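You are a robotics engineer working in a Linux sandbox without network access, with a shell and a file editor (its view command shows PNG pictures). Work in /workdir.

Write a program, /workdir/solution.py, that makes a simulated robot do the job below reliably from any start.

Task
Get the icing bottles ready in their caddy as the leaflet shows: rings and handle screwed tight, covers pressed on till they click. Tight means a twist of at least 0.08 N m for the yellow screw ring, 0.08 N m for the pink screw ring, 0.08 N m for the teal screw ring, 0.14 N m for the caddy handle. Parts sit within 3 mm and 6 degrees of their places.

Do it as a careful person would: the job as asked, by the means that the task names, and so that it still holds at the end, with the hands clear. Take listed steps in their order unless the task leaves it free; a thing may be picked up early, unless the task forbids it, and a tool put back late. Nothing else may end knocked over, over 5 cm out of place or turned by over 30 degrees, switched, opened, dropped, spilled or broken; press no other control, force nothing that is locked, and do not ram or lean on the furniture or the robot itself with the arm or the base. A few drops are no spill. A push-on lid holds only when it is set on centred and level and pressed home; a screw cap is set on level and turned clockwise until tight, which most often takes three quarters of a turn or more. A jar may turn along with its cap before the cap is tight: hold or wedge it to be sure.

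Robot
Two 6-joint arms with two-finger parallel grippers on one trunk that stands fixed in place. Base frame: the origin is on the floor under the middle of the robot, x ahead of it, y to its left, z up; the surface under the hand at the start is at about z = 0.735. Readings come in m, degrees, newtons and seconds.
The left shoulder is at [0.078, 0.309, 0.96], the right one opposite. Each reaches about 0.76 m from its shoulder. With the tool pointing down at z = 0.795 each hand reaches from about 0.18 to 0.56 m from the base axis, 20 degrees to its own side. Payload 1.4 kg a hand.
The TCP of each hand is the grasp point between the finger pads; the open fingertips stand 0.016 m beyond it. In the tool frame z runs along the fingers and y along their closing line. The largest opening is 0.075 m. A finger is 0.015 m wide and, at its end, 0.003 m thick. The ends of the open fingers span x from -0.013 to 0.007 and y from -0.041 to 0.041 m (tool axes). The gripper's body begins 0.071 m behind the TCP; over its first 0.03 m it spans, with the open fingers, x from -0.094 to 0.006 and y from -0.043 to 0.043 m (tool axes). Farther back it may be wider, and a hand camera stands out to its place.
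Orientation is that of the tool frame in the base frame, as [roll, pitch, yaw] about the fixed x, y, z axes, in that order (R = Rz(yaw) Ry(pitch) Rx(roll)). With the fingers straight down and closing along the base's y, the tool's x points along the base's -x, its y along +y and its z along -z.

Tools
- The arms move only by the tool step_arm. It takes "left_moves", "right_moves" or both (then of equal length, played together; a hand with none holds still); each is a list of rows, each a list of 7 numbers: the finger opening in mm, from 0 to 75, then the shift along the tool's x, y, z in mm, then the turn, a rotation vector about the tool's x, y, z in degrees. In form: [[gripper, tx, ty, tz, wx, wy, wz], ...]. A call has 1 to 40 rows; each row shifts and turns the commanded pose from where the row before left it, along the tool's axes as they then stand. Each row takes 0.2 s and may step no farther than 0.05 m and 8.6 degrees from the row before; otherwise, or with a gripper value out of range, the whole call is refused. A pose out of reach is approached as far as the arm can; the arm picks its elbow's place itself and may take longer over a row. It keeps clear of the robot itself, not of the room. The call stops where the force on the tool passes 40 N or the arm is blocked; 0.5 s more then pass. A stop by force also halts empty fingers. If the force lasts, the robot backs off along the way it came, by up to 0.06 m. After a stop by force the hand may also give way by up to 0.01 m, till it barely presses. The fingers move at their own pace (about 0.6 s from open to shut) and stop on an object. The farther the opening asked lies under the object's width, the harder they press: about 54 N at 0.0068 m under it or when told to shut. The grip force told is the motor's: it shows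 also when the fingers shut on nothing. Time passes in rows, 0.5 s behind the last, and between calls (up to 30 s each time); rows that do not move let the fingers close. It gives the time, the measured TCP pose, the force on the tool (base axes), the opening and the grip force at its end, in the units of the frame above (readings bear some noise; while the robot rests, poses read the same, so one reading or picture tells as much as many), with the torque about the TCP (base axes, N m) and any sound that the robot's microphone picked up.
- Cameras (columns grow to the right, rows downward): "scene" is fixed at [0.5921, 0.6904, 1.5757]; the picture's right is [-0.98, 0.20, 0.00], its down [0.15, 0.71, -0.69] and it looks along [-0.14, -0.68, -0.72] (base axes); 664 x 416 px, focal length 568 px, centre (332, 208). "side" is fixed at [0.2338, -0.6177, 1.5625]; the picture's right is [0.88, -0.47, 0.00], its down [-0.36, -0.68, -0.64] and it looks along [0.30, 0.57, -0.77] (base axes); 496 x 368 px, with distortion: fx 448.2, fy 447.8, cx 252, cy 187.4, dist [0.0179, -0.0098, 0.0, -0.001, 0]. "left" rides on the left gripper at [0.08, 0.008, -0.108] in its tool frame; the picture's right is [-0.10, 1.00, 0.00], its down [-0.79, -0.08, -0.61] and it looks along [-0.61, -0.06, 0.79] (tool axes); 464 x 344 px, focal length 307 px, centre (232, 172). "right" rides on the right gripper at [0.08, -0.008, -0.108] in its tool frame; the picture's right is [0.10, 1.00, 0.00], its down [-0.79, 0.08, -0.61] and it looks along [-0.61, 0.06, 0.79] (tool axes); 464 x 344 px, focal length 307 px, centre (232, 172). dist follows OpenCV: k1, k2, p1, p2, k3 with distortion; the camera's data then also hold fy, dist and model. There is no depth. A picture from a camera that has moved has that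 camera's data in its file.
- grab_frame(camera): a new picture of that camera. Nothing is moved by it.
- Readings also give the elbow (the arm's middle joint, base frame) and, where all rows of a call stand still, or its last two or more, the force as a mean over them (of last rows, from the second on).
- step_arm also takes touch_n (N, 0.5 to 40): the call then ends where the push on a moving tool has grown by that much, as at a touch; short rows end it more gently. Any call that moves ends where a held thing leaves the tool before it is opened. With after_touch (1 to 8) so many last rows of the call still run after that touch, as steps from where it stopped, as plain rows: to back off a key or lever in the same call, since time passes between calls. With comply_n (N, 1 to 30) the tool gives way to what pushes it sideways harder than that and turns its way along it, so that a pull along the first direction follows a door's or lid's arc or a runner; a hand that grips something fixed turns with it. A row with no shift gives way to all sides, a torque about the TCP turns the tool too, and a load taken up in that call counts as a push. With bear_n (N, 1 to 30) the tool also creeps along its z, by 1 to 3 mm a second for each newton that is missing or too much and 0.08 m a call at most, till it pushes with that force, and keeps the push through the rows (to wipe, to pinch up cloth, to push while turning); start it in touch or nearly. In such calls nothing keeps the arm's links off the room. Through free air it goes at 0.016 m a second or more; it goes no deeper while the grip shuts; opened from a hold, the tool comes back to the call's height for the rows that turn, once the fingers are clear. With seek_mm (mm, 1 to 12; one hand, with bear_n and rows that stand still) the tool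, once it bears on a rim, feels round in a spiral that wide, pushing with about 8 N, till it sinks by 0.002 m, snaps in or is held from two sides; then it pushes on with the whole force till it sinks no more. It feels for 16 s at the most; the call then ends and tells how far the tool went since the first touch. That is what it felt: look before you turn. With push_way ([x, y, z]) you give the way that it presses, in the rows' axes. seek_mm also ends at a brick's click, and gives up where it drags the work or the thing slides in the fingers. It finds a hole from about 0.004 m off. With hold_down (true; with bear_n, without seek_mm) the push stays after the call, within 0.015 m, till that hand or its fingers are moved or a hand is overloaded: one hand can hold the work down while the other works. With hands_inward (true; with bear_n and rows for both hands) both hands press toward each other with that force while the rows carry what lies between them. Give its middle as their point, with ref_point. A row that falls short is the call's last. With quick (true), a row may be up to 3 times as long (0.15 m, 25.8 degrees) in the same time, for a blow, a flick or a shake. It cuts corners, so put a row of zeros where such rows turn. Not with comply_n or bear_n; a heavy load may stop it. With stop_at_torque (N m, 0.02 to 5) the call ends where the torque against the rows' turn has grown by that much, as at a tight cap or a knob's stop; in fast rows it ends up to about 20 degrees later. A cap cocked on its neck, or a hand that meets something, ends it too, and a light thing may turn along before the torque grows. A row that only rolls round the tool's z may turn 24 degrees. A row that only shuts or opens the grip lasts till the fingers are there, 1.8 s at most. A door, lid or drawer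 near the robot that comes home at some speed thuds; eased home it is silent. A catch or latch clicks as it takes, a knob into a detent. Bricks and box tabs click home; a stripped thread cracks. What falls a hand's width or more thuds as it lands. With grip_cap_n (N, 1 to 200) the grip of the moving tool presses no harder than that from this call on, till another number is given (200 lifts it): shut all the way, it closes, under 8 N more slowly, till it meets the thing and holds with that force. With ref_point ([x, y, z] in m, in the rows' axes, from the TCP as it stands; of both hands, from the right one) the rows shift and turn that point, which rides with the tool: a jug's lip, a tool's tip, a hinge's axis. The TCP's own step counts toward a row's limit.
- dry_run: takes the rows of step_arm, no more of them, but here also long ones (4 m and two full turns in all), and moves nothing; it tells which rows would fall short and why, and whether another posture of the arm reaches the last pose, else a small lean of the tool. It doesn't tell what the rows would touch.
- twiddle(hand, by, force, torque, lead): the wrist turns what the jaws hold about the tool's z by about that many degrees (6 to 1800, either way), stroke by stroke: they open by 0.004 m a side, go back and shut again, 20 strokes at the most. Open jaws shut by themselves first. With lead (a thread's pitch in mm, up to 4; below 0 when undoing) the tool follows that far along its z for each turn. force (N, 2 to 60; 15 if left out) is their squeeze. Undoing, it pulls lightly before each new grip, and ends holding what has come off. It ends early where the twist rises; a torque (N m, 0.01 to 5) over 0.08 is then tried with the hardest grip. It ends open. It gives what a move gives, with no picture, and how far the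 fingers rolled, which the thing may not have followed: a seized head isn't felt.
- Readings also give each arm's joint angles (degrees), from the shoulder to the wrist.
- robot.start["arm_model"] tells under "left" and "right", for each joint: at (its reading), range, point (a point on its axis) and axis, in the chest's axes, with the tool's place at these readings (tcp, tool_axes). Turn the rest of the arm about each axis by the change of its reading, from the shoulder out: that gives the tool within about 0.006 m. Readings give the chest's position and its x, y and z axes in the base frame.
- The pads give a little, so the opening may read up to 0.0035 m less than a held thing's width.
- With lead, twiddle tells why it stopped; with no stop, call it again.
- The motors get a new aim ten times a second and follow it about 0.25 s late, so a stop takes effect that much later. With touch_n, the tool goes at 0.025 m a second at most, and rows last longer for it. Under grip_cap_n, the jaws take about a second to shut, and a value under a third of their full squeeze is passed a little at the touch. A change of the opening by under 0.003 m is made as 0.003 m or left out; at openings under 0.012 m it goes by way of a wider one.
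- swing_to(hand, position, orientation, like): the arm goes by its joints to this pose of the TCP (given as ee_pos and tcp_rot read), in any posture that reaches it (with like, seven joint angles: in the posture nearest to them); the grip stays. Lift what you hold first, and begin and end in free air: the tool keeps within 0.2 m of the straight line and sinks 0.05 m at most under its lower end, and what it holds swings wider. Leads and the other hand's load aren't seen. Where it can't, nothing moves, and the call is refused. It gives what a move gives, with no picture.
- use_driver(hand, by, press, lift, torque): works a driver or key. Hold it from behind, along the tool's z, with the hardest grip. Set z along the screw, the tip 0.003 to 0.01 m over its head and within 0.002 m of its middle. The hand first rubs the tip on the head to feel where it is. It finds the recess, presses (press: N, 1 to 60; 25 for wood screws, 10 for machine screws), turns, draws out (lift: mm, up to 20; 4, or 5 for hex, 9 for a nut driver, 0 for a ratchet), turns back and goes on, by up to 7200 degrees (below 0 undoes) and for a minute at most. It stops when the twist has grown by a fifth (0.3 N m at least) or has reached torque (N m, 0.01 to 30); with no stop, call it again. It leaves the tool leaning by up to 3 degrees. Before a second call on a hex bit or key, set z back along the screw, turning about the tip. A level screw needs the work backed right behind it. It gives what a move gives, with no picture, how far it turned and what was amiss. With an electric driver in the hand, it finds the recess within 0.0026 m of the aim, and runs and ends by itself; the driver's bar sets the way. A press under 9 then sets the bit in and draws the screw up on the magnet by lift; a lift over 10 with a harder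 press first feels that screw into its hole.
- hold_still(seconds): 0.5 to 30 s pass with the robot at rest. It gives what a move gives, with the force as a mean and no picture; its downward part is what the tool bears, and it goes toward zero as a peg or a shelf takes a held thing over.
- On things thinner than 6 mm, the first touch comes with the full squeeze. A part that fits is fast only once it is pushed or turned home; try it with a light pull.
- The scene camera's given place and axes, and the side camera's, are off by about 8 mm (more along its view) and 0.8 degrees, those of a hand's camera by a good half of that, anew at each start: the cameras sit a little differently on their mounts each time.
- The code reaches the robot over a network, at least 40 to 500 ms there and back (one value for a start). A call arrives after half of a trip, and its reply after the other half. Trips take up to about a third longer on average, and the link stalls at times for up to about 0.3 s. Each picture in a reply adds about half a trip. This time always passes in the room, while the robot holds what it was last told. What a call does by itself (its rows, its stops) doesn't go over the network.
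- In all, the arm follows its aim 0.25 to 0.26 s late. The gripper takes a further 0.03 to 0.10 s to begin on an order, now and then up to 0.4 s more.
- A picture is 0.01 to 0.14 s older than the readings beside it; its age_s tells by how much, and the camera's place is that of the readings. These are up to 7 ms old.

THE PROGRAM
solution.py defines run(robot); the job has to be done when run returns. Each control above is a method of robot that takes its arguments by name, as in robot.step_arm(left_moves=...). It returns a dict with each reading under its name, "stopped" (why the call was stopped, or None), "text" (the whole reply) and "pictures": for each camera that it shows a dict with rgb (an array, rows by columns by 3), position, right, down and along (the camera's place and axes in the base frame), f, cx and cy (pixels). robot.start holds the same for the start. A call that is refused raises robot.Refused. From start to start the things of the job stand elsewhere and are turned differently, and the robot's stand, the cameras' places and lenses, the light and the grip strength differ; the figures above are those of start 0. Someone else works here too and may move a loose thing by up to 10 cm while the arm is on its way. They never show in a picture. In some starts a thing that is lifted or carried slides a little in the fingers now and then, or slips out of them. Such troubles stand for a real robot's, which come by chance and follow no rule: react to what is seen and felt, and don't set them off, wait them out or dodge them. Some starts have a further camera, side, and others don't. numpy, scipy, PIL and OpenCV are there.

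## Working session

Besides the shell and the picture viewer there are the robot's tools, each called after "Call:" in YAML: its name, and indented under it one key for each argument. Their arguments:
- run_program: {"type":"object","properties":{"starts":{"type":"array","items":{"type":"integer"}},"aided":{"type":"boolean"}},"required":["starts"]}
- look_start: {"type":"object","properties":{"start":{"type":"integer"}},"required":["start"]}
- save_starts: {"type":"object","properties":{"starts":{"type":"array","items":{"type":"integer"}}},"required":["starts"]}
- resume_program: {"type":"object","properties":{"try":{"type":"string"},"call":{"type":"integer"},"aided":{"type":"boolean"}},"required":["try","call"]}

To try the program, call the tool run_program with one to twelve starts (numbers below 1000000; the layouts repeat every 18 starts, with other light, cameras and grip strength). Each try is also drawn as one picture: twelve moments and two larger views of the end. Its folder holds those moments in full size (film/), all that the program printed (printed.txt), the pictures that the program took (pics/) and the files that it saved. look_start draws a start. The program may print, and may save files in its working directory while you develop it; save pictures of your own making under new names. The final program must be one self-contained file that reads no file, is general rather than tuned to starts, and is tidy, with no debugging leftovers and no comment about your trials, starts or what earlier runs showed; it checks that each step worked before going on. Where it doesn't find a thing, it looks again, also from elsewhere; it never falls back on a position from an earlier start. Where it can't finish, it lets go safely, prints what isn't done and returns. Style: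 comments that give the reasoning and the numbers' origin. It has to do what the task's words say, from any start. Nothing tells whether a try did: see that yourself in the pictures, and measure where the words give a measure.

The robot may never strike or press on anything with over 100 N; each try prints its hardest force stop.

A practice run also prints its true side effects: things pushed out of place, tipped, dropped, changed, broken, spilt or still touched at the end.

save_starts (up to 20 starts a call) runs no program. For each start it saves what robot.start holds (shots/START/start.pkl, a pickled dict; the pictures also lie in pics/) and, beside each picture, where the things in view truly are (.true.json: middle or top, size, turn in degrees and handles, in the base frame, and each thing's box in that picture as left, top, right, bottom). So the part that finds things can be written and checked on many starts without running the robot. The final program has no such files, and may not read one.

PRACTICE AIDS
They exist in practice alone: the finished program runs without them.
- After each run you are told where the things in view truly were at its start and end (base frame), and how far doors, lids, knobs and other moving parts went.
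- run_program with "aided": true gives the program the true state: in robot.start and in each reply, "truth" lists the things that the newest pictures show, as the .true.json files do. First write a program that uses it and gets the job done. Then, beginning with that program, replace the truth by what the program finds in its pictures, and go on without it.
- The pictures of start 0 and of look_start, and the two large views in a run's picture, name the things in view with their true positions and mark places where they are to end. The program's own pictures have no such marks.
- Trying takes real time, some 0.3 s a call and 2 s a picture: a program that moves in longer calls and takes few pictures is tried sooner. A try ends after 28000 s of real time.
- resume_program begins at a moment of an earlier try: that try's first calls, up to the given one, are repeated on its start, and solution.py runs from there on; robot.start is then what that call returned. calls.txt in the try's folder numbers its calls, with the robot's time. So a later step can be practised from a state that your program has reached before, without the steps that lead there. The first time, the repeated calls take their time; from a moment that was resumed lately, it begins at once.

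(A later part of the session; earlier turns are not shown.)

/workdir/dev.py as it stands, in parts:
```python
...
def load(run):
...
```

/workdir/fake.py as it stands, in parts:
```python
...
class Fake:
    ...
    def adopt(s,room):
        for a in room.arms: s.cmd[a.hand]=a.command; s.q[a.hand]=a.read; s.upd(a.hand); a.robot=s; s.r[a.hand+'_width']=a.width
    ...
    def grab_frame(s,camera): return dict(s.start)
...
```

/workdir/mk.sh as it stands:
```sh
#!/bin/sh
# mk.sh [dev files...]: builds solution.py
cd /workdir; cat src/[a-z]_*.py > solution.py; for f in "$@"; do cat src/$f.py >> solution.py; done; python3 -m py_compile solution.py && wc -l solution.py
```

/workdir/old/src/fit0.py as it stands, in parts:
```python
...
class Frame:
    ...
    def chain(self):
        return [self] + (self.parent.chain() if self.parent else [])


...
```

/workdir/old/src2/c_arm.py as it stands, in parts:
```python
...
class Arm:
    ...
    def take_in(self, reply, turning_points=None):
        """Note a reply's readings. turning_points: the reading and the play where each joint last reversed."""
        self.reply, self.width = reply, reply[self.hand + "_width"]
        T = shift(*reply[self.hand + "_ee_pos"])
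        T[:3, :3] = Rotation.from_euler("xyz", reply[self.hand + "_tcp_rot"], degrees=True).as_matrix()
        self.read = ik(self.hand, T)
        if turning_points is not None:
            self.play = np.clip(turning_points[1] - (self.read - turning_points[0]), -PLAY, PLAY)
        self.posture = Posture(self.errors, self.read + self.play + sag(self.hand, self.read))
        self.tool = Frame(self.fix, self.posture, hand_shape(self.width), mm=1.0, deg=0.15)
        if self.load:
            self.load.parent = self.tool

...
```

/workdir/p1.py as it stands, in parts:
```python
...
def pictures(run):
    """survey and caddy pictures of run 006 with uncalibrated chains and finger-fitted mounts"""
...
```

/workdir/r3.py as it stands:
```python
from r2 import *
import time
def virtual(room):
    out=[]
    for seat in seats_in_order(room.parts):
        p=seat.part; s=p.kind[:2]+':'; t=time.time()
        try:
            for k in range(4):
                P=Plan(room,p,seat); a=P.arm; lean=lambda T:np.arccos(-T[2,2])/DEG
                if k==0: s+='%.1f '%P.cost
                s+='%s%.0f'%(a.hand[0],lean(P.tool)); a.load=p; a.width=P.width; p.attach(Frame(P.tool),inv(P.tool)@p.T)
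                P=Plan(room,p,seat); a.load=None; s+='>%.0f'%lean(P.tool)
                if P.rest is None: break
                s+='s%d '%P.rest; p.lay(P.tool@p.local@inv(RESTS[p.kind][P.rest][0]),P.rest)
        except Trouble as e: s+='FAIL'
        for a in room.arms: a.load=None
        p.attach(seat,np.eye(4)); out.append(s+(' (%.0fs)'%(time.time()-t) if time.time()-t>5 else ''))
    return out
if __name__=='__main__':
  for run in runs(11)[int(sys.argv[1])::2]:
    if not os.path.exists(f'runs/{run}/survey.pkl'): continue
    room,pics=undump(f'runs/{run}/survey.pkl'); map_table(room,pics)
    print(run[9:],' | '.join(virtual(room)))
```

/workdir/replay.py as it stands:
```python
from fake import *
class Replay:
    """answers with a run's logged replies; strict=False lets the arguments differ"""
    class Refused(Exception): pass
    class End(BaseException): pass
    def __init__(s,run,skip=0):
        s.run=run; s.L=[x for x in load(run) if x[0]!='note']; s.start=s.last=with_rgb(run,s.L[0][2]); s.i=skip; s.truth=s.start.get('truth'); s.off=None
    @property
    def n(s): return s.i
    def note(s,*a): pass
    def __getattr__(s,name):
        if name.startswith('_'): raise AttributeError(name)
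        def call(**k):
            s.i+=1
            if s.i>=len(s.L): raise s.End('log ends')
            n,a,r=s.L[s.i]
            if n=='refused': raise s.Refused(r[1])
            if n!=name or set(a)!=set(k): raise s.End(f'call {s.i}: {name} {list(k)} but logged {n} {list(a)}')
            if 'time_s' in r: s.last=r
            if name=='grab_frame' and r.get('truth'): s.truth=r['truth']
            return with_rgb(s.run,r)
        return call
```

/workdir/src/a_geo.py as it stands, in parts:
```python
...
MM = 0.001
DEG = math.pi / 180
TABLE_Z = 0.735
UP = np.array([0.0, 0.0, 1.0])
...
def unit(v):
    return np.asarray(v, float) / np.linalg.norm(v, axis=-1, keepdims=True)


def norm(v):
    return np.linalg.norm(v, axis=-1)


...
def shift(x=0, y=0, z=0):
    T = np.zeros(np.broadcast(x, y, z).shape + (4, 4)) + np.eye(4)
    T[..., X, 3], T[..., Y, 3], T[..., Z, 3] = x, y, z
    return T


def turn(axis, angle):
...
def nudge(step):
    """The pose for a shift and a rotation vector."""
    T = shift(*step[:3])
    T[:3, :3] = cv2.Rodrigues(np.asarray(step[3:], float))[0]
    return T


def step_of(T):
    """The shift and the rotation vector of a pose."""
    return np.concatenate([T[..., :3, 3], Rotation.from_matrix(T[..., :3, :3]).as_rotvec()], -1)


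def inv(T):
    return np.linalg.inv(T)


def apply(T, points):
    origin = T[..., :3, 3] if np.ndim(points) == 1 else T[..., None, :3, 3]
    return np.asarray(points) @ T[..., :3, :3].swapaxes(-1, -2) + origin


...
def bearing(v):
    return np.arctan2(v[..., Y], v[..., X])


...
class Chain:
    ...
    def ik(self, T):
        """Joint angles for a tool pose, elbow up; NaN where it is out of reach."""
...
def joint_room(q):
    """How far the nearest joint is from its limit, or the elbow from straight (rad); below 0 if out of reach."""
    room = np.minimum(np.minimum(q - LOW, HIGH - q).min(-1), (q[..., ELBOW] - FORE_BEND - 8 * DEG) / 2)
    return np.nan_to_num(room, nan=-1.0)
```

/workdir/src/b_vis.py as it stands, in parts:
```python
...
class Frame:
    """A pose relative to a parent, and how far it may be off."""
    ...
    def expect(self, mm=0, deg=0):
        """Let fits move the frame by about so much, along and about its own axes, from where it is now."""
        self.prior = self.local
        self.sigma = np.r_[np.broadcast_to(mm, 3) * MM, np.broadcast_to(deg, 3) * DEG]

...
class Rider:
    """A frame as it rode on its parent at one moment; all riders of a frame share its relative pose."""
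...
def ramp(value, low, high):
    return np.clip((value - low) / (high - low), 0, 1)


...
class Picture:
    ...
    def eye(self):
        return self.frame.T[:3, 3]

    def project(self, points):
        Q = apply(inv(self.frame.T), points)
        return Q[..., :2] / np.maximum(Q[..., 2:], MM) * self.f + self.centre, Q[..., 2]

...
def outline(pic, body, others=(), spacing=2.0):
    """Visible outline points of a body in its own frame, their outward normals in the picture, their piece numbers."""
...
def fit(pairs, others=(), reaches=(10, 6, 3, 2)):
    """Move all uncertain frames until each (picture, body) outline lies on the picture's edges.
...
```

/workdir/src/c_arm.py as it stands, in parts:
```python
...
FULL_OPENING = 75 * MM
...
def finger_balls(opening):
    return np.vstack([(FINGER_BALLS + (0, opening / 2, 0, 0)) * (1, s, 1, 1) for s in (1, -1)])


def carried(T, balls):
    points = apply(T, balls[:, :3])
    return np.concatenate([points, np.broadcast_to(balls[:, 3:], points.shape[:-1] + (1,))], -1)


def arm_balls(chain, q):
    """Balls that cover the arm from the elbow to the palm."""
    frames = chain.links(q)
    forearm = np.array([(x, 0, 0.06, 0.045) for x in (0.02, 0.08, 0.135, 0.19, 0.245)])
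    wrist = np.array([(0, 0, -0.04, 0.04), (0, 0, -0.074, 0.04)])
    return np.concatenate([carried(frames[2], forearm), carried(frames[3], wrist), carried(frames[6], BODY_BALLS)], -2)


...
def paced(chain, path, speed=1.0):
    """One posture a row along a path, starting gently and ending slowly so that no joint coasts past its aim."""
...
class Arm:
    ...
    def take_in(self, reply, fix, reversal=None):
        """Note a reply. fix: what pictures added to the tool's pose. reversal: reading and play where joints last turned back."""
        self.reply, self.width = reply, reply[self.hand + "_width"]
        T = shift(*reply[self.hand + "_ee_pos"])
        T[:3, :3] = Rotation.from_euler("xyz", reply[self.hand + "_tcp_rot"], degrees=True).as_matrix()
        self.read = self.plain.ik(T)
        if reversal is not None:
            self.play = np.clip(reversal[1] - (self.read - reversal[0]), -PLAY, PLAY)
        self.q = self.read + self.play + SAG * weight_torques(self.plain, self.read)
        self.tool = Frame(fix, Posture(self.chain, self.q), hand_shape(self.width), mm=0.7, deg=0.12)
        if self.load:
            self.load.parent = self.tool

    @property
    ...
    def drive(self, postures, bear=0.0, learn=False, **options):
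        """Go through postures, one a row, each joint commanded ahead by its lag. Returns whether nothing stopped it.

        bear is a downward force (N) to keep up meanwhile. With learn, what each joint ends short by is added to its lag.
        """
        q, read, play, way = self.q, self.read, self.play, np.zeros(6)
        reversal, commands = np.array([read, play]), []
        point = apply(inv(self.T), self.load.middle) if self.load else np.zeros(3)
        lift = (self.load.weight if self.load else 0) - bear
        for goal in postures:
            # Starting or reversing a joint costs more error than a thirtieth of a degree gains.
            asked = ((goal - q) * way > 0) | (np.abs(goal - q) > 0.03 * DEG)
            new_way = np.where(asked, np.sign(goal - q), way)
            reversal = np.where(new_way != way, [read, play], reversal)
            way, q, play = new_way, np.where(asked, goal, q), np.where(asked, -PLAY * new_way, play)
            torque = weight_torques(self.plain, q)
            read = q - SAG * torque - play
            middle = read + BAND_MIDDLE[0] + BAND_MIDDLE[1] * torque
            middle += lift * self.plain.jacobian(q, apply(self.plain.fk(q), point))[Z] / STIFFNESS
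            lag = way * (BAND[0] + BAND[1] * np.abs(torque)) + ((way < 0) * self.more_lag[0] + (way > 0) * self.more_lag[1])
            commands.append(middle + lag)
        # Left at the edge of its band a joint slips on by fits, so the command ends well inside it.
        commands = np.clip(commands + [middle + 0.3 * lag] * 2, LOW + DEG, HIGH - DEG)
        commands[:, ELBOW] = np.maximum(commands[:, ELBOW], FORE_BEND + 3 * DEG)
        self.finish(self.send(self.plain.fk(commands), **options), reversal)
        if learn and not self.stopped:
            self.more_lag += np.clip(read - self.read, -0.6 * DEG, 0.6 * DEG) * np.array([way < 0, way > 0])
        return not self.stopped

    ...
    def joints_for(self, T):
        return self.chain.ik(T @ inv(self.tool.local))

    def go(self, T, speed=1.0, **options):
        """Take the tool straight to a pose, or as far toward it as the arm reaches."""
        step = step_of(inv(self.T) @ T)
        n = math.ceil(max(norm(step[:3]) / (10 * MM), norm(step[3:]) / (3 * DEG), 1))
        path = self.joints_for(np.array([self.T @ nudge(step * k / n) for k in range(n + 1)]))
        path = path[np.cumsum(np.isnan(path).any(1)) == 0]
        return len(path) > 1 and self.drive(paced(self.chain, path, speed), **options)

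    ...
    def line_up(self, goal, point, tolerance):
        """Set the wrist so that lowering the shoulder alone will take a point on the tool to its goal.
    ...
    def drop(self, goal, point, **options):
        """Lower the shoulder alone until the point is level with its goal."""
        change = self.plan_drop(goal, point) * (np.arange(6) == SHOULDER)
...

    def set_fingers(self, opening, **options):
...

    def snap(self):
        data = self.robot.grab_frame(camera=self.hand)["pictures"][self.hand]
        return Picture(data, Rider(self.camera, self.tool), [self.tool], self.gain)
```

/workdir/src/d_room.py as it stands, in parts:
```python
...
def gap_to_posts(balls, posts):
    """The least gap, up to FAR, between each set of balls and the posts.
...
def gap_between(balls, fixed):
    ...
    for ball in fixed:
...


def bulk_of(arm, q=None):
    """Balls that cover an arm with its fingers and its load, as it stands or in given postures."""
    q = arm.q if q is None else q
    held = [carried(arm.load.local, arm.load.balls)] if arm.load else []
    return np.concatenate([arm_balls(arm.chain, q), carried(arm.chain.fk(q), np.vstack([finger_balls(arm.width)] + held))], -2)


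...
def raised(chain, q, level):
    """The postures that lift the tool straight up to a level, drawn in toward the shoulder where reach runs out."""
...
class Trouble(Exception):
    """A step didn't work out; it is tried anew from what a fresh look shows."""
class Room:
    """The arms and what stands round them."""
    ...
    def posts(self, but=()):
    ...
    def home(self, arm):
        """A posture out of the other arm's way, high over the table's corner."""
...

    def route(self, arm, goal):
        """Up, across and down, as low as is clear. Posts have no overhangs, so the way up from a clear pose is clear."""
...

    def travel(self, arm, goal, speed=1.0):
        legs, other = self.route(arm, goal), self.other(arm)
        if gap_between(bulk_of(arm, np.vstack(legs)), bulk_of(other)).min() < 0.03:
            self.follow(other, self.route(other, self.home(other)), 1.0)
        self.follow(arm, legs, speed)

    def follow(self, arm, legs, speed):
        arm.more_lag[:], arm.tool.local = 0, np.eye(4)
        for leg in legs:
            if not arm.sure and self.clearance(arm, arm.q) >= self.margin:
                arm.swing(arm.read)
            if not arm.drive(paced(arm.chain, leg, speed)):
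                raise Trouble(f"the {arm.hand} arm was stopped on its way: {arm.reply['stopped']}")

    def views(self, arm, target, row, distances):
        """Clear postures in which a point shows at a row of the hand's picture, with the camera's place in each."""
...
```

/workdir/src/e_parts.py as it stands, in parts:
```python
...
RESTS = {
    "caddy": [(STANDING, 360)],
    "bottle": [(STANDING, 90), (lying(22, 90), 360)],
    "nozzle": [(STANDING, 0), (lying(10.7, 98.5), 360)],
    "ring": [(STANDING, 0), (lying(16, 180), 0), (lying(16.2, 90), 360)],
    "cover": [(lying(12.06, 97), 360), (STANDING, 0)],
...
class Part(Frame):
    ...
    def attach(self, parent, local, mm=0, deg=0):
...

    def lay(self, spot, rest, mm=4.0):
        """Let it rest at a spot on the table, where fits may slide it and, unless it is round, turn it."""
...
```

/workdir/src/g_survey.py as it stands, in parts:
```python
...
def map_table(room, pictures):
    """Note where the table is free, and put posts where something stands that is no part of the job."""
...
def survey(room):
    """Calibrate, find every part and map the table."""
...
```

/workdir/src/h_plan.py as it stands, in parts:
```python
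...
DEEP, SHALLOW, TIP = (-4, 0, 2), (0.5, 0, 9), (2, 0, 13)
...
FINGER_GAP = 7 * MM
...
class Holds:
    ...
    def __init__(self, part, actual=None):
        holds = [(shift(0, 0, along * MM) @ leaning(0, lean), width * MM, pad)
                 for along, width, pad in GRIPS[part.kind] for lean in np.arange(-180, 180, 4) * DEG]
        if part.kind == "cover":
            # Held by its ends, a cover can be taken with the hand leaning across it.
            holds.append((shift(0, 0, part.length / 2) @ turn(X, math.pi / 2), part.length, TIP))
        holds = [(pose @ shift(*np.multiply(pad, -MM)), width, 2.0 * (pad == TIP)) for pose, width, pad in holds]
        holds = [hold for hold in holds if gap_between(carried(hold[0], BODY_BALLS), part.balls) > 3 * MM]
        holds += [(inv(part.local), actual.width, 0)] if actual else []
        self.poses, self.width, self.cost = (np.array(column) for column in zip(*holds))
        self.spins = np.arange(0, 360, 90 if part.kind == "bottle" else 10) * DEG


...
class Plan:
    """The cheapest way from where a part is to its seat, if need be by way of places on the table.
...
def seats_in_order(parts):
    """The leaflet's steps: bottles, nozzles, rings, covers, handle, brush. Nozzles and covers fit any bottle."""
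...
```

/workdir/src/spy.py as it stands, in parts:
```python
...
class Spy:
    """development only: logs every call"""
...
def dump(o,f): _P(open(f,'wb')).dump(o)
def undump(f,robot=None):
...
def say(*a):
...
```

```bash
cd /workdir && python3 - <<'EOF'
s=open('src/c_arm.py').read()
s=s.replace('''            self.load.parent = self.tool
''','''            self.load.parent.parent = self.tool
''').replace('''    @property
    def force(self):''','''    @property
    def in_hand(self):
        return self.load.parent.local @ self.load.local

    @property
    def force(self):''').replace("point = apply(inv(self.T), self.load.middle) if self.load else np.zeros(3)","point = apply(inv(self.T), self.load.middle) if self.load else np.zeros(3)")
s=s.replace("mm=0.7, deg=0.12)","mm=1.0, deg=0.15)")
s=s.replace('''    def snap(self):
        data = self.robot.grab_frame(camera=self.hand)["pictures"][self.hand]
        return Picture(data, Rider(self.camera, self.tool), [self.tool], self.gain)
''','''    def snap(self):
        data = self.robot.grab_frame(camera=self.hand)["pictures"][self.hand]
        return Picture(data, Rider(self.camera, self.tool), [self.tool], self.gain)
''')
open('src/c_arm.py','w').write(s)
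s=open('src/d_room.py').read()
s=s.replace("carried(arm.load.local, arm.load.balls)","carried(arm.in_hand, arm.load.balls)").replace("finger_balls(arm.width)","finger_balls(max(arm.width, arm.opening))")
a=s.index('    def travel'); b=s.index('    def follow')
s=s[:a]+'''    def apart(self, arm, postures):
        """Whether an arm keeps 30 mm from the other one in all these postures."""
        return gap_between(bulk_of(arm, postures), bulk_of(self.other(arm))).min() > 0.03

    def make_way(self, arm, postures):
        if not self.apart(arm, postures):
            other = self.other(arm)
            self.follow(other, self.route(other, self.home(other)))

    def travel(self, arm, goal):
        legs = self.route(arm, goal)
        self.make_way(arm, np.vstack(legs))
        self.follow(arm, legs)

'''+s[b:]
s=s.replace("def follow(self, arm, legs, speed):","def follow(self, arm, legs):").replace("paced(arm.chain, leg, speed)","paced(arm.chain, leg, 0.6 if arm.load else 1)")
open('src/d_room.py','w').write(s)
s=open('src/h_plan.py').read()
s=s.replace("(inv(part.local), actual.width, 0)","(inv(actual.in_hand), actual.width, 0)")
open('src/h_plan.py','w').write(s)
s=open('r3.py').read()
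s=s.replace("p.attach(Frame(P.tool),inv(P.tool)@p.T)","p.attach(Frame(np.eye(4),Frame(P.tool)),inv(P.tool)@p.T)")
open('r3.py','w').write(s)
EOF
cat > src/i_work.py <<'EOF'
# ---------------------------------------------------------------- handling parts

SQUEEZE = {"bottle": 25, "nozzle": 15, "ring": 12, "cover": 30, "handle": 50, "brush": 20}


def examine(room, pictures, parts, reaches=(12, 8, 5, 3, 2)):
    """Fit parts to pictures. Returns for each how well its outline is borne out, 0 to 1."""
    pairs = [(pic, part) for part in parts for pic in pictures]
    support = fit(pairs, room.parts + [arm.tool for arm in room.arms], reaches)
    say_fit(room, pairs, support)
    points = np.reshape([(s.sum(), len(s)) for s in support], (len(parts), -1, 2)).sum(1)
    return dict(zip(parts, points[:, 0] / (points[:, 1] + 5)))


def watch(room, arm, target, postures):
    """Bring the other hand's camera to where it sees a point from the side, clear of the arm in the given postures."""
    other = room.other(arm)
    other.opening = FULL_OPENING
    q, eyes = room.views(other, target, 120, np.arange(0.18, 0.5, 0.03))
    distance, way = norm(eyes - target), unit(eyes - target)
    line = np.concatenate([target + way[:, None] * np.arange(0.035, 0.2, 0.012)[:, None], np.zeros((len(q), 14, 1))], 2)
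    hand = np.vstack([arm_balls(arm.chain, arm.q), carried(arm.T, finger_balls(arm.width))])
    free = np.minimum(gap_to_posts(line, room.posts()), gap_between(line, hand))
    own = unit(apply(arm.T, arm.camera.local[:3, 3]) - target)
    cost = (distance / 0.1 + 3 * (way @ own) ** 2 + 6 * (way[:, Z] - 0.4) ** 2 + 4 * ramp(-free, -0.02, 0.005)
            + 0.4 * np.abs(q - other.q).max(1))
    busy = bulk_of(arm, postures).reshape(-1, 4)
    for k in np.argsort(cost)[:400]:
        if (norm(bulk_of(other, q[k])[:, None, :3] - busy[:, :3]) - bulk_of(other, q[k])[:, 3:] - busy[:, 3]).min() > 0.03:
            legs = room.route(other, q[k])
            if room.apart(other, np.vstack(legs)):
                room.follow(other, legs)
                say('  watch d %.2f angle %.0f elev %.0f free %.0f cost %.1f' % (distance[k], np.arccos(way[k] @ own) / DEG, np.arcsin(way[k, Z]) / DEG, free[k] / MM, cost[k]))
                return
    raise Trouble("the other hand found no place to watch from")


def above(arm, T, rise):
    return raised(arm.chain, arm.chain.ik(T), T[Z, 3] + rise)


def rise(arm, distance, **options):
    path = raised(arm.chain, arm.q, arm.T[Z, 3] + distance)
    return len(path) > 1 and arm.drive(paced(arm.chain, path, 0.5), **options)


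def grasp(arm, part, hold, width, squeeze):
    """Shut the fingers on a part that was aimed at with the tool at hold in the part's frame."""
    arm.set_fingers(0, grip_cap_n=squeeze)
    say('  grasp width %.1f of %.1f force %.1f' % (arm.width / MM, width / MM, arm.reply[arm.hand + '_grip_force']), 'off', step_of(inv(arm.T) @ part.T @ hold) / U6)
    if abs(arm.width - width + MM) > 3.5 * MM:
        return False
    # The pads centre the part and square it up; it keeps only its offset in their plane.
    pads = shift(*np.multiply(SHALLOW, MM))
    offset = step_of(inv(arm.T @ pads) @ part.T @ hold @ pads) * (1, 0, 1, 0, 1, 0)
    part.attach(Frame(pads @ nudge(offset), arm.tool, mm=(2.5, 0.3, 2.5), deg=(0.7, 4, 0.7)), inv(hold @ pads))
    arm.load = part
    return True


def pick_up(room, part, plan):
    arm, hold = plan.arm, inv(part.T) @ plan.tool
    say('pick', part.name, arm.hand, 'lean %.0f cost %.1f rest %s' % (np.arccos(-plan.tool[Z, Z]) / DEG, plan.cost, plan.rest))
    arm.opening = plan.width + 2 * FINGER_GAP
    top = max(post[5] for post in part.posts)
    path = above(arm, plan.tool, top - plan.tool[Z, 3] + 0.03)
    room.make_way(arm, path)
    room.travel(arm, path[-1])
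    part.parent.expect((2, 2, 0.3), part.parent.sigma[3:] / DEG)
    if examine(room, [arm.snap()], [part])[part] < 0.2:
        raise Trouble(f"the {part.name} is not where it was")
    goal, pad = part.T @ hold, np.multiply(SHALLOW, MM)
    arm.go(shift(0, 0, 8 * MM) @ goal, 0.4, learn=True)
    say('  near', step_of(goal @ inv(arm.T))[3:] / DEG, (goal - arm.T)[:3, 3] / MM)
    examine(room, [arm.snap()], [part], (6, 4, 2))
    goal = part.T @ hold
    arm.line_up(goal, pad, MM)
    arm.drop(goal, pad)
    say('  at', (goal - arm.T)[:3, 3] / MM, arm.force)
    if not grasp(arm, part, hold, plan.width, SQUEEZE[part.kind]):
        arm.set_fingers(plan.width + 2 * FINGER_GAP)
        rise(arm, 0.05)
        raise Trouble(f"the fingers missed the {part.name}")
    rise(arm, 0.05)
    say('  lifted width %.1f' % (arm.width / MM), arm.force)


def let_go(arm, parent, local):
    part, arm.load = arm.load, None
    part.attach(parent, local)
    arm.set_fingers(min(FULL_OPENING, arm.width + 2 * FINGER_GAP))
    rise(arm, max(post[5] for post in part.posts) - arm.T[Z, 3] + 0.035)


def put_down(room, arm, plan):
    part, pad = arm.load, np.multiply(SHALLOW, MM)
    room.travel(arm, above(arm, plan.tool, 0.012)[-1])
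    arm.drop(shift(0, 0, -1.5 * MM) @ plan.tool, pad)
    say('  put down', (plan.tool - arm.T)[:3, 3] / MM, arm.force)
    local = RESTS[part.kind][plan.rest][0]
    spot = plan.then @ inv(local)
    spot = shift(*(part.T - plan.then)[:2, 3]) @ shift(*spot[:2, 3], TABLE_Z) @ turn(Z, bearing(plan.then[:3, Z if local[X, Z] > 0.5 else X]))
    let_go(arm, Frame(spot), local)
    part.lay(spot, plan.rest)
    examine(room, [arm.snap()], [part])


def bring_over(room, arm, seat, plan):
    """Carry the held part to just above its seat and, seen from two sides, set it straight. Returns its pose when seated."""
    part = arm.load
    seated = seat.T @ turn(Z, bearing((inv(seat.T) @ plan.then)[:3, X]))
    seated = Frame(inv(seat.T) @ seated, seat)
    path = above(arm, plan.tool, seat.depth + 0.014)
    room.make_way(arm, path)
    room.travel(arm, path[-1])
    watch(room, arm, apply(seat.T, UP * (seat.depth + 0.012)), np.vstack([path[::3], above(arm, plan.tool, seat.depth + 0.05)[-1:]]))
    caddy = room.parts[0]
    for gap in (7 * MM, 6 * MM, None):
        caddy.parent.expect((1, 1, 0.2), (0, 0, 0.6))
        part.parent.expect((2.5, 0.3, 2.5), (0.7, 4, 0.7))
        support = examine(room, [each.snap() for each in room.arms], [part, caddy] + seat.stack)
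        say('  over', step_of(inv(seated.T) @ part.T) / U6, 'grip', part.parent.offset() / U6)
        if support[part] < 0.2:
            raise Trouble(f"the {part.name} is not seen in the fingers")
        off = step_of(inv(seated.T) @ part.T)
        if gap is None or norm(off[:2]) < 3 * MM and 3 * MM < off[Z] - seat.depth < 10 * MM and norm(off[3:5]) < 1.2 * DEG:
            return seated
        arm.go(shift(0, 0, seat.depth + gap) @ seated.T @ inv(arm.in_hand), 0.3, learn=True)


def lower_into(room, arm, seat, seated):
    part = arm.load
    goal, foot = seated.T @ inv(arm.in_hand), arm.in_hand[:3, 3]
    ok = arm.line_up(shift(0, 0, seat.depth - MM) @ goal, foot, 0.25 * MM)
    say('  lined up', ok, step_of(inv(seated.T) @ part.T) / U6)
    arm.drop(shift(0, 0, seat.depth - 6 * MM) @ goal, foot)
    say('  dropped', step_of(inv(seated.T) @ part.T) / U6, arm.force)
    examine(room, [each.snap() for each in room.arms], [part, room.parts[0]] + seat.stack, (4, 2))
    say('  seen', step_of(inv(seated.T) @ part.T) / U6)
    if (part.T - seated.T)[Z, 3] > seat.depth - 2.5 * MM:
        return False
    goal = seated.T @ inv(arm.in_hand)
    arm.go(goal, 0.1)
    say('  lowered', step_of(inv(seated.T) @ part.T) / U6, arm.force)
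    arm.go(shift(0, 0, -3 * MM) @ goal, 0.1, bear=3)
    say('  pressed', step_of(inv(seated.T) @ part.T) / U6, arm.force)
    examine(room, [each.snap() for each in room.arms], [part, room.parts[0]] + seat.stack, (6, 4, 2))
    say('  seen', step_of(inv(seated.T) @ part.T) / U6)
    return True


def fetch(room, seat):
    """Take a part, by way of the table if need be, until it is held in a way that suits its seat."""
    for _ in range(4):
        plan = Plan(room, seat.part, seat)
        pick_up(room, seat.part, plan)
        plan = Plan(room, seat.part, seat)
        if plan.rest is None:
            return plan
        put_down(room, plan.arm, plan)
    raise Trouble(f"the {seat.part.name} could not be turned into a fitting grip")


EOF
cat >> src/spy.py <<'EOF'
U6=np.repeat([MM,DEG],3); np.set_printoptions(precision=1,suppress=True,linewidth=200,floatmode='fixed')
_NAMES={'bottle caddy':'caddy','piping nozzle':'nozzle','nozzle cover':'cover','caddy handle':'handle','nozzle brush':'brush'}
def tname(t): return _NAMES.get(t['name'],t['name'].replace(' icing','').replace(' screw',''))
def true_of(robot,part,fresh=False):
    T=[t for t in (robot.last.get('truth') if fresh else robot.truth) or [] if tname(t)==part.name]
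    return min(T,key=lambda t:norm(part.middle-t['centre'])) if T else None
def tstr(robot,part,fresh=False):
    t=true_of(robot,part,fresh)
    return '-' if t is None else '%s y%d t%d foot %.0f'%((part.middle-t['centre'])/MM,t['yaw'],t['tilt'],(t['foot_top_z'][0]-TABLE_Z)/MM)
_nfit=[0]
def say_fit(room,pairs,support):
    robot=room.arms[0].robot; pics=list(dict.fromkeys(p for p,_ in pairs)); parts=list(dict.fromkeys(b for _,b in pairs))
    say('   fit@%d'%robot.n,' '.join('%s %s'%(b.kind[:3],'/'.join('%.2f(%d)'%(s.mean() if len(s) else 0,len(s)) for (p,c),s in zip(pairs,support) if c is b)) for b in parts),'fix',*[p.frame.parent.local[:3,3]/MM for p in pics],'| err',tstr(robot,parts[0]))
    _os.makedirs('fits',exist_ok=True)
    for k,pic in enumerate(pics):
        im=cv2.resize(pic.rgb,None,fx=2,fy=2,interpolation=cv2.INTER_CUBIC)
        for b in parts:
            P=outline(pic,b,room.parts+[a.tool for a in room.arms],3)[0]
            for p in pic.project(apply(b.T,P))[0]: cv2.circle(im,(int((p[0]*2+.5)*16),int((p[1]*2+.5)*16)),12,(255,0,0),-1,cv2.LINE_AA,4)
        cv2.imwrite('fits/%04d_%d.jpg'%(robot.n,k),im[::-1,::-1,::-1])
EOF
cat > src/exp6.py <<'EOF'
def stroke_log(room,arm,seat,part,steps,step,bear):
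    robot=arm.robot; T0=arm.T; axis=shift(*part.T[:3,3]); tools=[]
    for k in range(1,steps+1):
        G=[shift(0,0,arm.T[2,3]-T0[2,3])@axis@turn(Z,-step*DEG*(k-1+f))@inv(axis)@T0 for f in (0,.25,.5,.75,1)]
        q=arm.joints_for(np.array(G))
        if joint_room(q).min()<1.5*DEG or gap_to_posts(arm_balls(arm.chain,q),room.posts([part]+seat.stack)).min()<3*MM or not room.apart(arm,q): break
        arm.drive(paced(arm.chain,q,0.5),bear=bear); e=step_of(G[-1]@inv(arm.T))[3:]/DEG
        robot.grab_frame(camera=room.other(arm).hand)
        say('   turn %d'%(k*step),'lag',e,(G[-1]-arm.T)[:3,3]/MM,'z %.1f'%((arm.T[2,3]-TABLE_Z)/MM),'F',arm.force,'M %.2f'%arm.reply[arm.hand+'_wrist_torque'][2],'w %.1f'%(arm.width/MM),tstr(robot,part),'| caddy',tstr(robot,room.parts[0]),[l for l in arm.reply['text'].split('\n') if 'sound' in l or 'hear' in l],arm.reply['stopped'])
        tools.append(k*step)
    return T0,axis,(tools or [0])[-1]
def main(robot,room=None,first=0):
    if room is None:
        room=Room(robot); say('missing',survey(room)); room.seats=seats_in_order(room.parts)
    for i,seat in list(enumerate(room.seats))[first:7]:
        dump(room,'ck%02d_%d.pkl'%(i,robot.n)); say('== step',i,'t %.0f'%robot.last['time_s'],'call',robot.n)
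        part=seat.part; plan=fetch(room,seat); arm=plan.arm
        for attempt in range(3):
            seated=bring_over(room,arm,seat,plan)
            if lower_into(room,arm,seat,seated): break
            rise(arm,0.012)
        else: raise Trouble('no entry')
        if part.kind=='ring':
            dump(room,'ring_%d.pkl'%robot.n); total=0
            for s in range(7):
                T0,axis,done=stroke_log(room,arm,seat,part,7,15,3); total+=done; say('  stroke',s,total)
                w=arm.width; arm.load=None; P=part.T; part.attach(None,P); arm.set_fingers(w+0.012)
                G=[shift(0,0,arm.T[2,3]-T0[2,3])@axis@turn(Z,-a*DEG)@inv(axis)@T0 for a in np.linspace(done,0,20)]
                arm.drive(paced(arm.chain,arm.joints_for(np.array(G)),0.6),learn=True); say('  back',(G[-1]-arm.T)[:3,3]/MM)
                part.attach(None,axis@turn(Z,done*DEG)@inv(axis)@P)
                grasp(arm,part,inv(part.T)@G[-1],0.0324,12)
                if total>520: break
        let_go(arm,seated,np.eye(4)); part.expect(2,(3,3,3*(part.kind=='bottle')))
        examine(room,[a.snap() for a in room.arms],[part,room.parts[0]]+seat.stack); say('  final',part.offset()/U6)
        part.local=np.eye(4); part.expect(*{'bottle':((0.6,0.6,0.5),(0.7,0.7,1.5))}.get(part.kind,(0.5,(1,1,0))))
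def run(robot):
    try: main(Spy(robot))
    except Exception as e: say(_tb.format_exc()); print(repr(e))
EOF
cat > r5.py <<'EOF'
from replay import *
G=lib('spy','exp6'); globals().update({k:v for k,v in G.items() if not k.startswith('__') and k not in('load','runs')})
os.chdir('/workdir/tmp'); f=Fake(G,0); f.truth=None; f.r['time_s']=0
room,pics=undump('/workdir/runs/011_start0/survey.pkl',f); map_table(room,pics); f.adopt(room); room.seats=seats_in_order(room.parts)
ex=G['examine']
def examine(room,pictures,parts,reaches=None):
    pairs=[(p,b) for b in parts for p in pictures]; say_fit(room,pairs,fit(pairs,room.parts,())); return {p:1 for p in parts}
G['examine']=examine
gr=G['grasp']
def grasp(arm,part,hold,width,sq):
    sf=arm.set_fingers; arm.set_fingers=lambda o,**k: sf(width); r=gr(arm,part,hold,width,sq); del arm.set_fingers; return r
G['grasp']=grasp; f.r.update({h+'_grip_force':0 for h in('left','right')})
main(f,room)
EOF
python3 r5.py; grep -v fit@ tmp/say.txt | cut -c1-170 | sed -n '1,16p;85,100p'; grep -E "==|watch|stroke" tmp/say.txt
```

```text
== step 0 t 0 call 0
pick pink bottle left lean 36 cost 2.3 rest None
  near [-0.0  0.1 -0.1] [ -0.5  -0.4 -10.1]
  at [-0.1 -0.6  0.3] [0.1 0.3 0.5]
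  grasp width 44.0 of 44.0 force 0.0 off [-0.5 -0.4 -0.0 -0.1 -0.3  0.2]
  lifted width 44.0 [0.1 0.3 0.5]
  watch d 0.24 angle 85 elev 16 free 22 cost 3.0
  over [-2.8 -5.2 42.9 -1.1  0.6  0.0] grip [-0.0  0.0  0.0  0.0  0.0  0.0]
  over [-2.8 -5.3 35.9 -1.1  0.6  0.0] grip [-0.0  0.0  0.0  0.0  0.0  0.0]
  over [-0.7 -1.4 27.9 -0.3  0.1  0.0] grip [-0.0  0.0  0.0  0.0  0.0  0.0]
  lined up True [-1.4 -2.4 28.3 -0.5  0.3  0.0]
  dropped [ 1.4  1.6 14.8  0.8 -0.5  0.0] [0.1 0.3 0.5]
  seen [ 1.4  1.6 14.8  0.8 -0.5  0.0]
  lowered [ 0.1  0.2 -0.1  0.0 -0.0  0.0] [0.1 0.3 0.5]
  pressed [  6.6   9.8 -17.6   1.9  -1.3   0.0] [0.1 0.3 0.5]
  seen [  6.6   9.8 -17.6   1.9  -1.3   0.0]
pick nozzle left lean 32 cost 1.5 rest None
  near [0.1 0.1 0.1] [-0.5  0.4 -9.8]
  at [-0.0  0.2  0.1] [0.1 0.3 0.5]
  grasp width 17.9 of 17.9 force 0.0 off [-0.1  0.2 -0.1 -0.1 -0.2 -0.1]
  lifted width 17.9 [0.1 0.3 0.5]
  watch d 0.24 angle 97 elev 16 free 21 cost 2.9
  over [ 0.2 -0.0 23.9 -0.1 -0.1 -0.1] grip [ 0.0  0.0  0.0  0.0 -0.0  0.0]
  over [ 0.2  0.0 16.9 -0.1 -0.1 -0.1] grip [ 0.0  0.0  0.0  0.0 -0.0  0.0]
  lined up True [ 2.1 -0.7 17.6 -0.2 -0.5 -0.1]
  dropped [-1.1  0.7  2.2  0.4  1.2 -0.0] [0.1 0.3 0.5]
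  seen [-1.1  0.7  2.2  0.4  1.2 -0.0]
  lowered [-0.3  0.2 -1.2  0.1  0.2  0.0] [0.1 0.3 0.5]
  pressed [ -8.5   3.4 -16.3   0.8   2.2   0.0] [0.1 0.3 0.5]
  seen [ -8.5   3.4 -16.3   0.8   2.2   0.0]
  final [0.0 0.0 0.0 0.0 0.0 0.0]
== step 6 t 307 call 119
== step 0 t 0 call 0
  watch d 0.24 angle 85 elev 16 free 22 cost 3.0
== step 1 t 54 call 20
  watch d 0.27 angle 81 elev 22 free 20 cost 2.9
== step 2 t 100 call 40
  watch d 0.27 angle 108 elev 16 free 22 cost 3.5
== step 3 t 155 call 61
  watch d 0.24 angle 97 elev 16 free 22 cost 2.9
== step 4 t 205 call 80
  watch d 0.24 angle 90 elev 16 free 21 cost 3.0
== step 5 t 259 call 100
  watch d 0.24 angle 97 elev 16 free 21 cost 2.9
== step 6 t 307 call 119
  watch d 0.24 angle 88 elev 16 free 14 cost 4.0
  stroke 0 15
  stroke 1 30
  stroke 2 30
  stroke 3 30
  stroke 4 30
  stroke 5 30
  stroke 6 30
```

```bash
cd /workdir
./mk.sh spy exp6
```

```text
1740 solution.py
```

Call:
run_program:
  starts: [0,3]
  aided: true

```text
start 0: the program ran to its end; ended at 218 s after 110 calls; force stops 0; side effects: none; picture: runs/012_start0/film.png
truly, at the start (base frame, m): bottle caddy middle [0.49, 0.035, 0.756], turned -90.0 degrees; yellow icing bottle middle [0.538, 0.289, 0.786], turned -37.0 degrees; piping nozzle middle [0.662, -0.21, 0.752], turned 56.0 degrees; pink icing bottle middle [0.642, 0.082, 0.786], turned 37.0 degrees; piping nozzle middle [0.633, 0.207, 0.752], turned 69.0 degrees; teal icing bottle middle [0.454, 0.198, 0.786], turned 18.0 degrees; piping nozzle middle [0.712, -0.297, 0.752], turned 48.0 degrees; nozzle brush middle [0.391, 0.295, 0.796], turned -90.0 degrees; yellow screw ring middle [0.597, -0.165, 0.743], turned -16.0 degrees; nozzle cover middle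 [0.351, -0.11, 0.746], turned 19.0 degrees; pink screw ring middle [0.394, -0.316, 0.743], turned -30.0 degrees; nozzle cover middle [0.421, -0.244, 0.746], turned 32.0 degrees; teal screw ring middle [0.433, -0.163, 0.743], turned -159.0 degrees; nozzle cover middle [0.485, -0.286, 0.746], turned 154.0 degrees; caddy handle middle [0.307, 0.151, 0.746], turned -128.0 degrees; white guide ring middle [0.385, -0.42, 0.743], turned -90.0 degrees
truly, at the end (base frame, m): bottle caddy middle [0.49, 0.035, 0.756], turned -90.0 degrees; yellow icing bottle middle [0.538, 0.289, 0.786], turned -37.0 degrees; piping nozzle middle [0.662, -0.21, 0.752], turned 56.0 degrees; pink icing bottle middle [0.642, 0.082, 0.786], turned 37.0 degrees; piping nozzle middle [0.633, 0.207, 0.752], turned 69.0 degrees; teal icing bottle middle [0.454, 0.198, 0.786], turned 18.0 degrees; piping nozzle middle [0.712, -0.297, 0.752], turned 48.0 degrees; nozzle brush middle [0.391, 0.295, 0.796], turned -90.0 degrees; yellow screw ring middle [0.597, -0.165, 0.743], turned -16.0 degrees; nozzle cover middle [0.351, -0.11, 0.746], turned 19.0 degrees; pink screw ring middle [0.394, -0.316, 0.743], turned -30.0 degrees; nozzle cover middle [0.421, -0.244, 0.746], turned 32.0 degrees; teal screw ring middle [0.433, -0.163, 0.743], turned -159.0 degrees; nozzle cover middle [0.485, -0.286, 0.746], turned 154.0 degrees; caddy handle middle [0.307, 0.151, 0.746], turned -128.0 degrees; icing bottle leaflet middle [0.809, -0.016, 0.868], turned -90.0 degrees
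Trouble('the left arm was stopped on its way: None')

start 3: the program ran to its end; ended at 678 s after 322 calls; force stops 0; side effects: piping nozzle0 is still touched; picture: runs/012_start3/film.png
truly, at the start (base frame, m): bottle caddy middle [0.427, 0.005, 0.756], turned -85.0 degrees; yellow icing bottle middle [0.338, 0.195, 0.786], turned -12.0 degrees; piping nozzle middle [0.494, 0.18, 0.752], turned 108.0 degrees; pink icing bottle middle [0.271, 0.083, 0.786], turned 63.0 degrees; piping nozzle middle [0.519, -0.311, 0.752], turned 51.0 degrees; teal icing bottle middle [0.418, 0.198, 0.786], turned 119.0 degrees; piping nozzle middle [0.564, 0.107, 0.752], turned -172.0 degrees; nozzle brush middle [0.341, 0.295, 0.796], turned -90.0 degrees; yellow screw ring middle [0.496, -0.147, 0.743], turned 180.0 degrees; nozzle cover middle [0.608, -0.079, 0.746], turned -95.0 degrees; pink screw ring middle [0.307, -0.264, 0.743], turned -118.0 degrees; nozzle cover middle [0.413, -0.181, 0.746], turned 24.0 degrees; teal screw ring middle [0.283, -0.072, 0.743], turned -73.0 degrees; nozzle cover middle [0.361, -0.177, 0.746], turned -4.0 degrees; caddy handle middle [0.604, 0.203, 0.747], turned 119.0 degrees; white guide ring middle [0.335, -0.42, 0.743], turned -90.0 degrees
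truly, at the end (base frame, m): bottle caddy middle [0.427, 0.005, 0.756], turned -85.0 degrees; yellow icing bottle middle [0.397, 0.048, 0.794], turned 5.0 degrees; piping nozzle middle [0.401, -0.039, 0.873], turned -115.0 degrees; pink icing bottle middle [0.479, 0.011, 0.794], turned -175.0 degrees; piping nozzle middle [0.519, -0.311, 0.752], turned 51.0 degrees; teal icing bottle middle [0.405, -0.041, 0.794], turned 5.0 degrees; piping nozzle middle [0.479, 0.01, 0.854], turned -168.0 degrees; nozzle brush middle [0.341, 0.295, 0.796], turned -90.0 degrees; yellow screw ring middle [0.496, -0.147, 0.743], turned 180.0 degrees; nozzle cover middle [0.608, -0.079, 0.746], turned -95.0 degrees; pink screw ring middle [0.307, -0.264, 0.743], turned -118.0 degrees; nozzle cover middle [0.413, -0.181, 0.746], turned 24.0 degrees; teal screw ring middle [0.283, -0.072, 0.743], turned -73.0 degrees; nozzle cover middle [0.361, -0.177, 0.746], turned -4.0 degrees; caddy handle middle [0.604, 0.203, 0.747], turned 119.0 degrees; black spacer middle [0.45, -0.4, 0.743], turned -90.0 degrees
Trouble('the right arm was stopped on its way: None')
```

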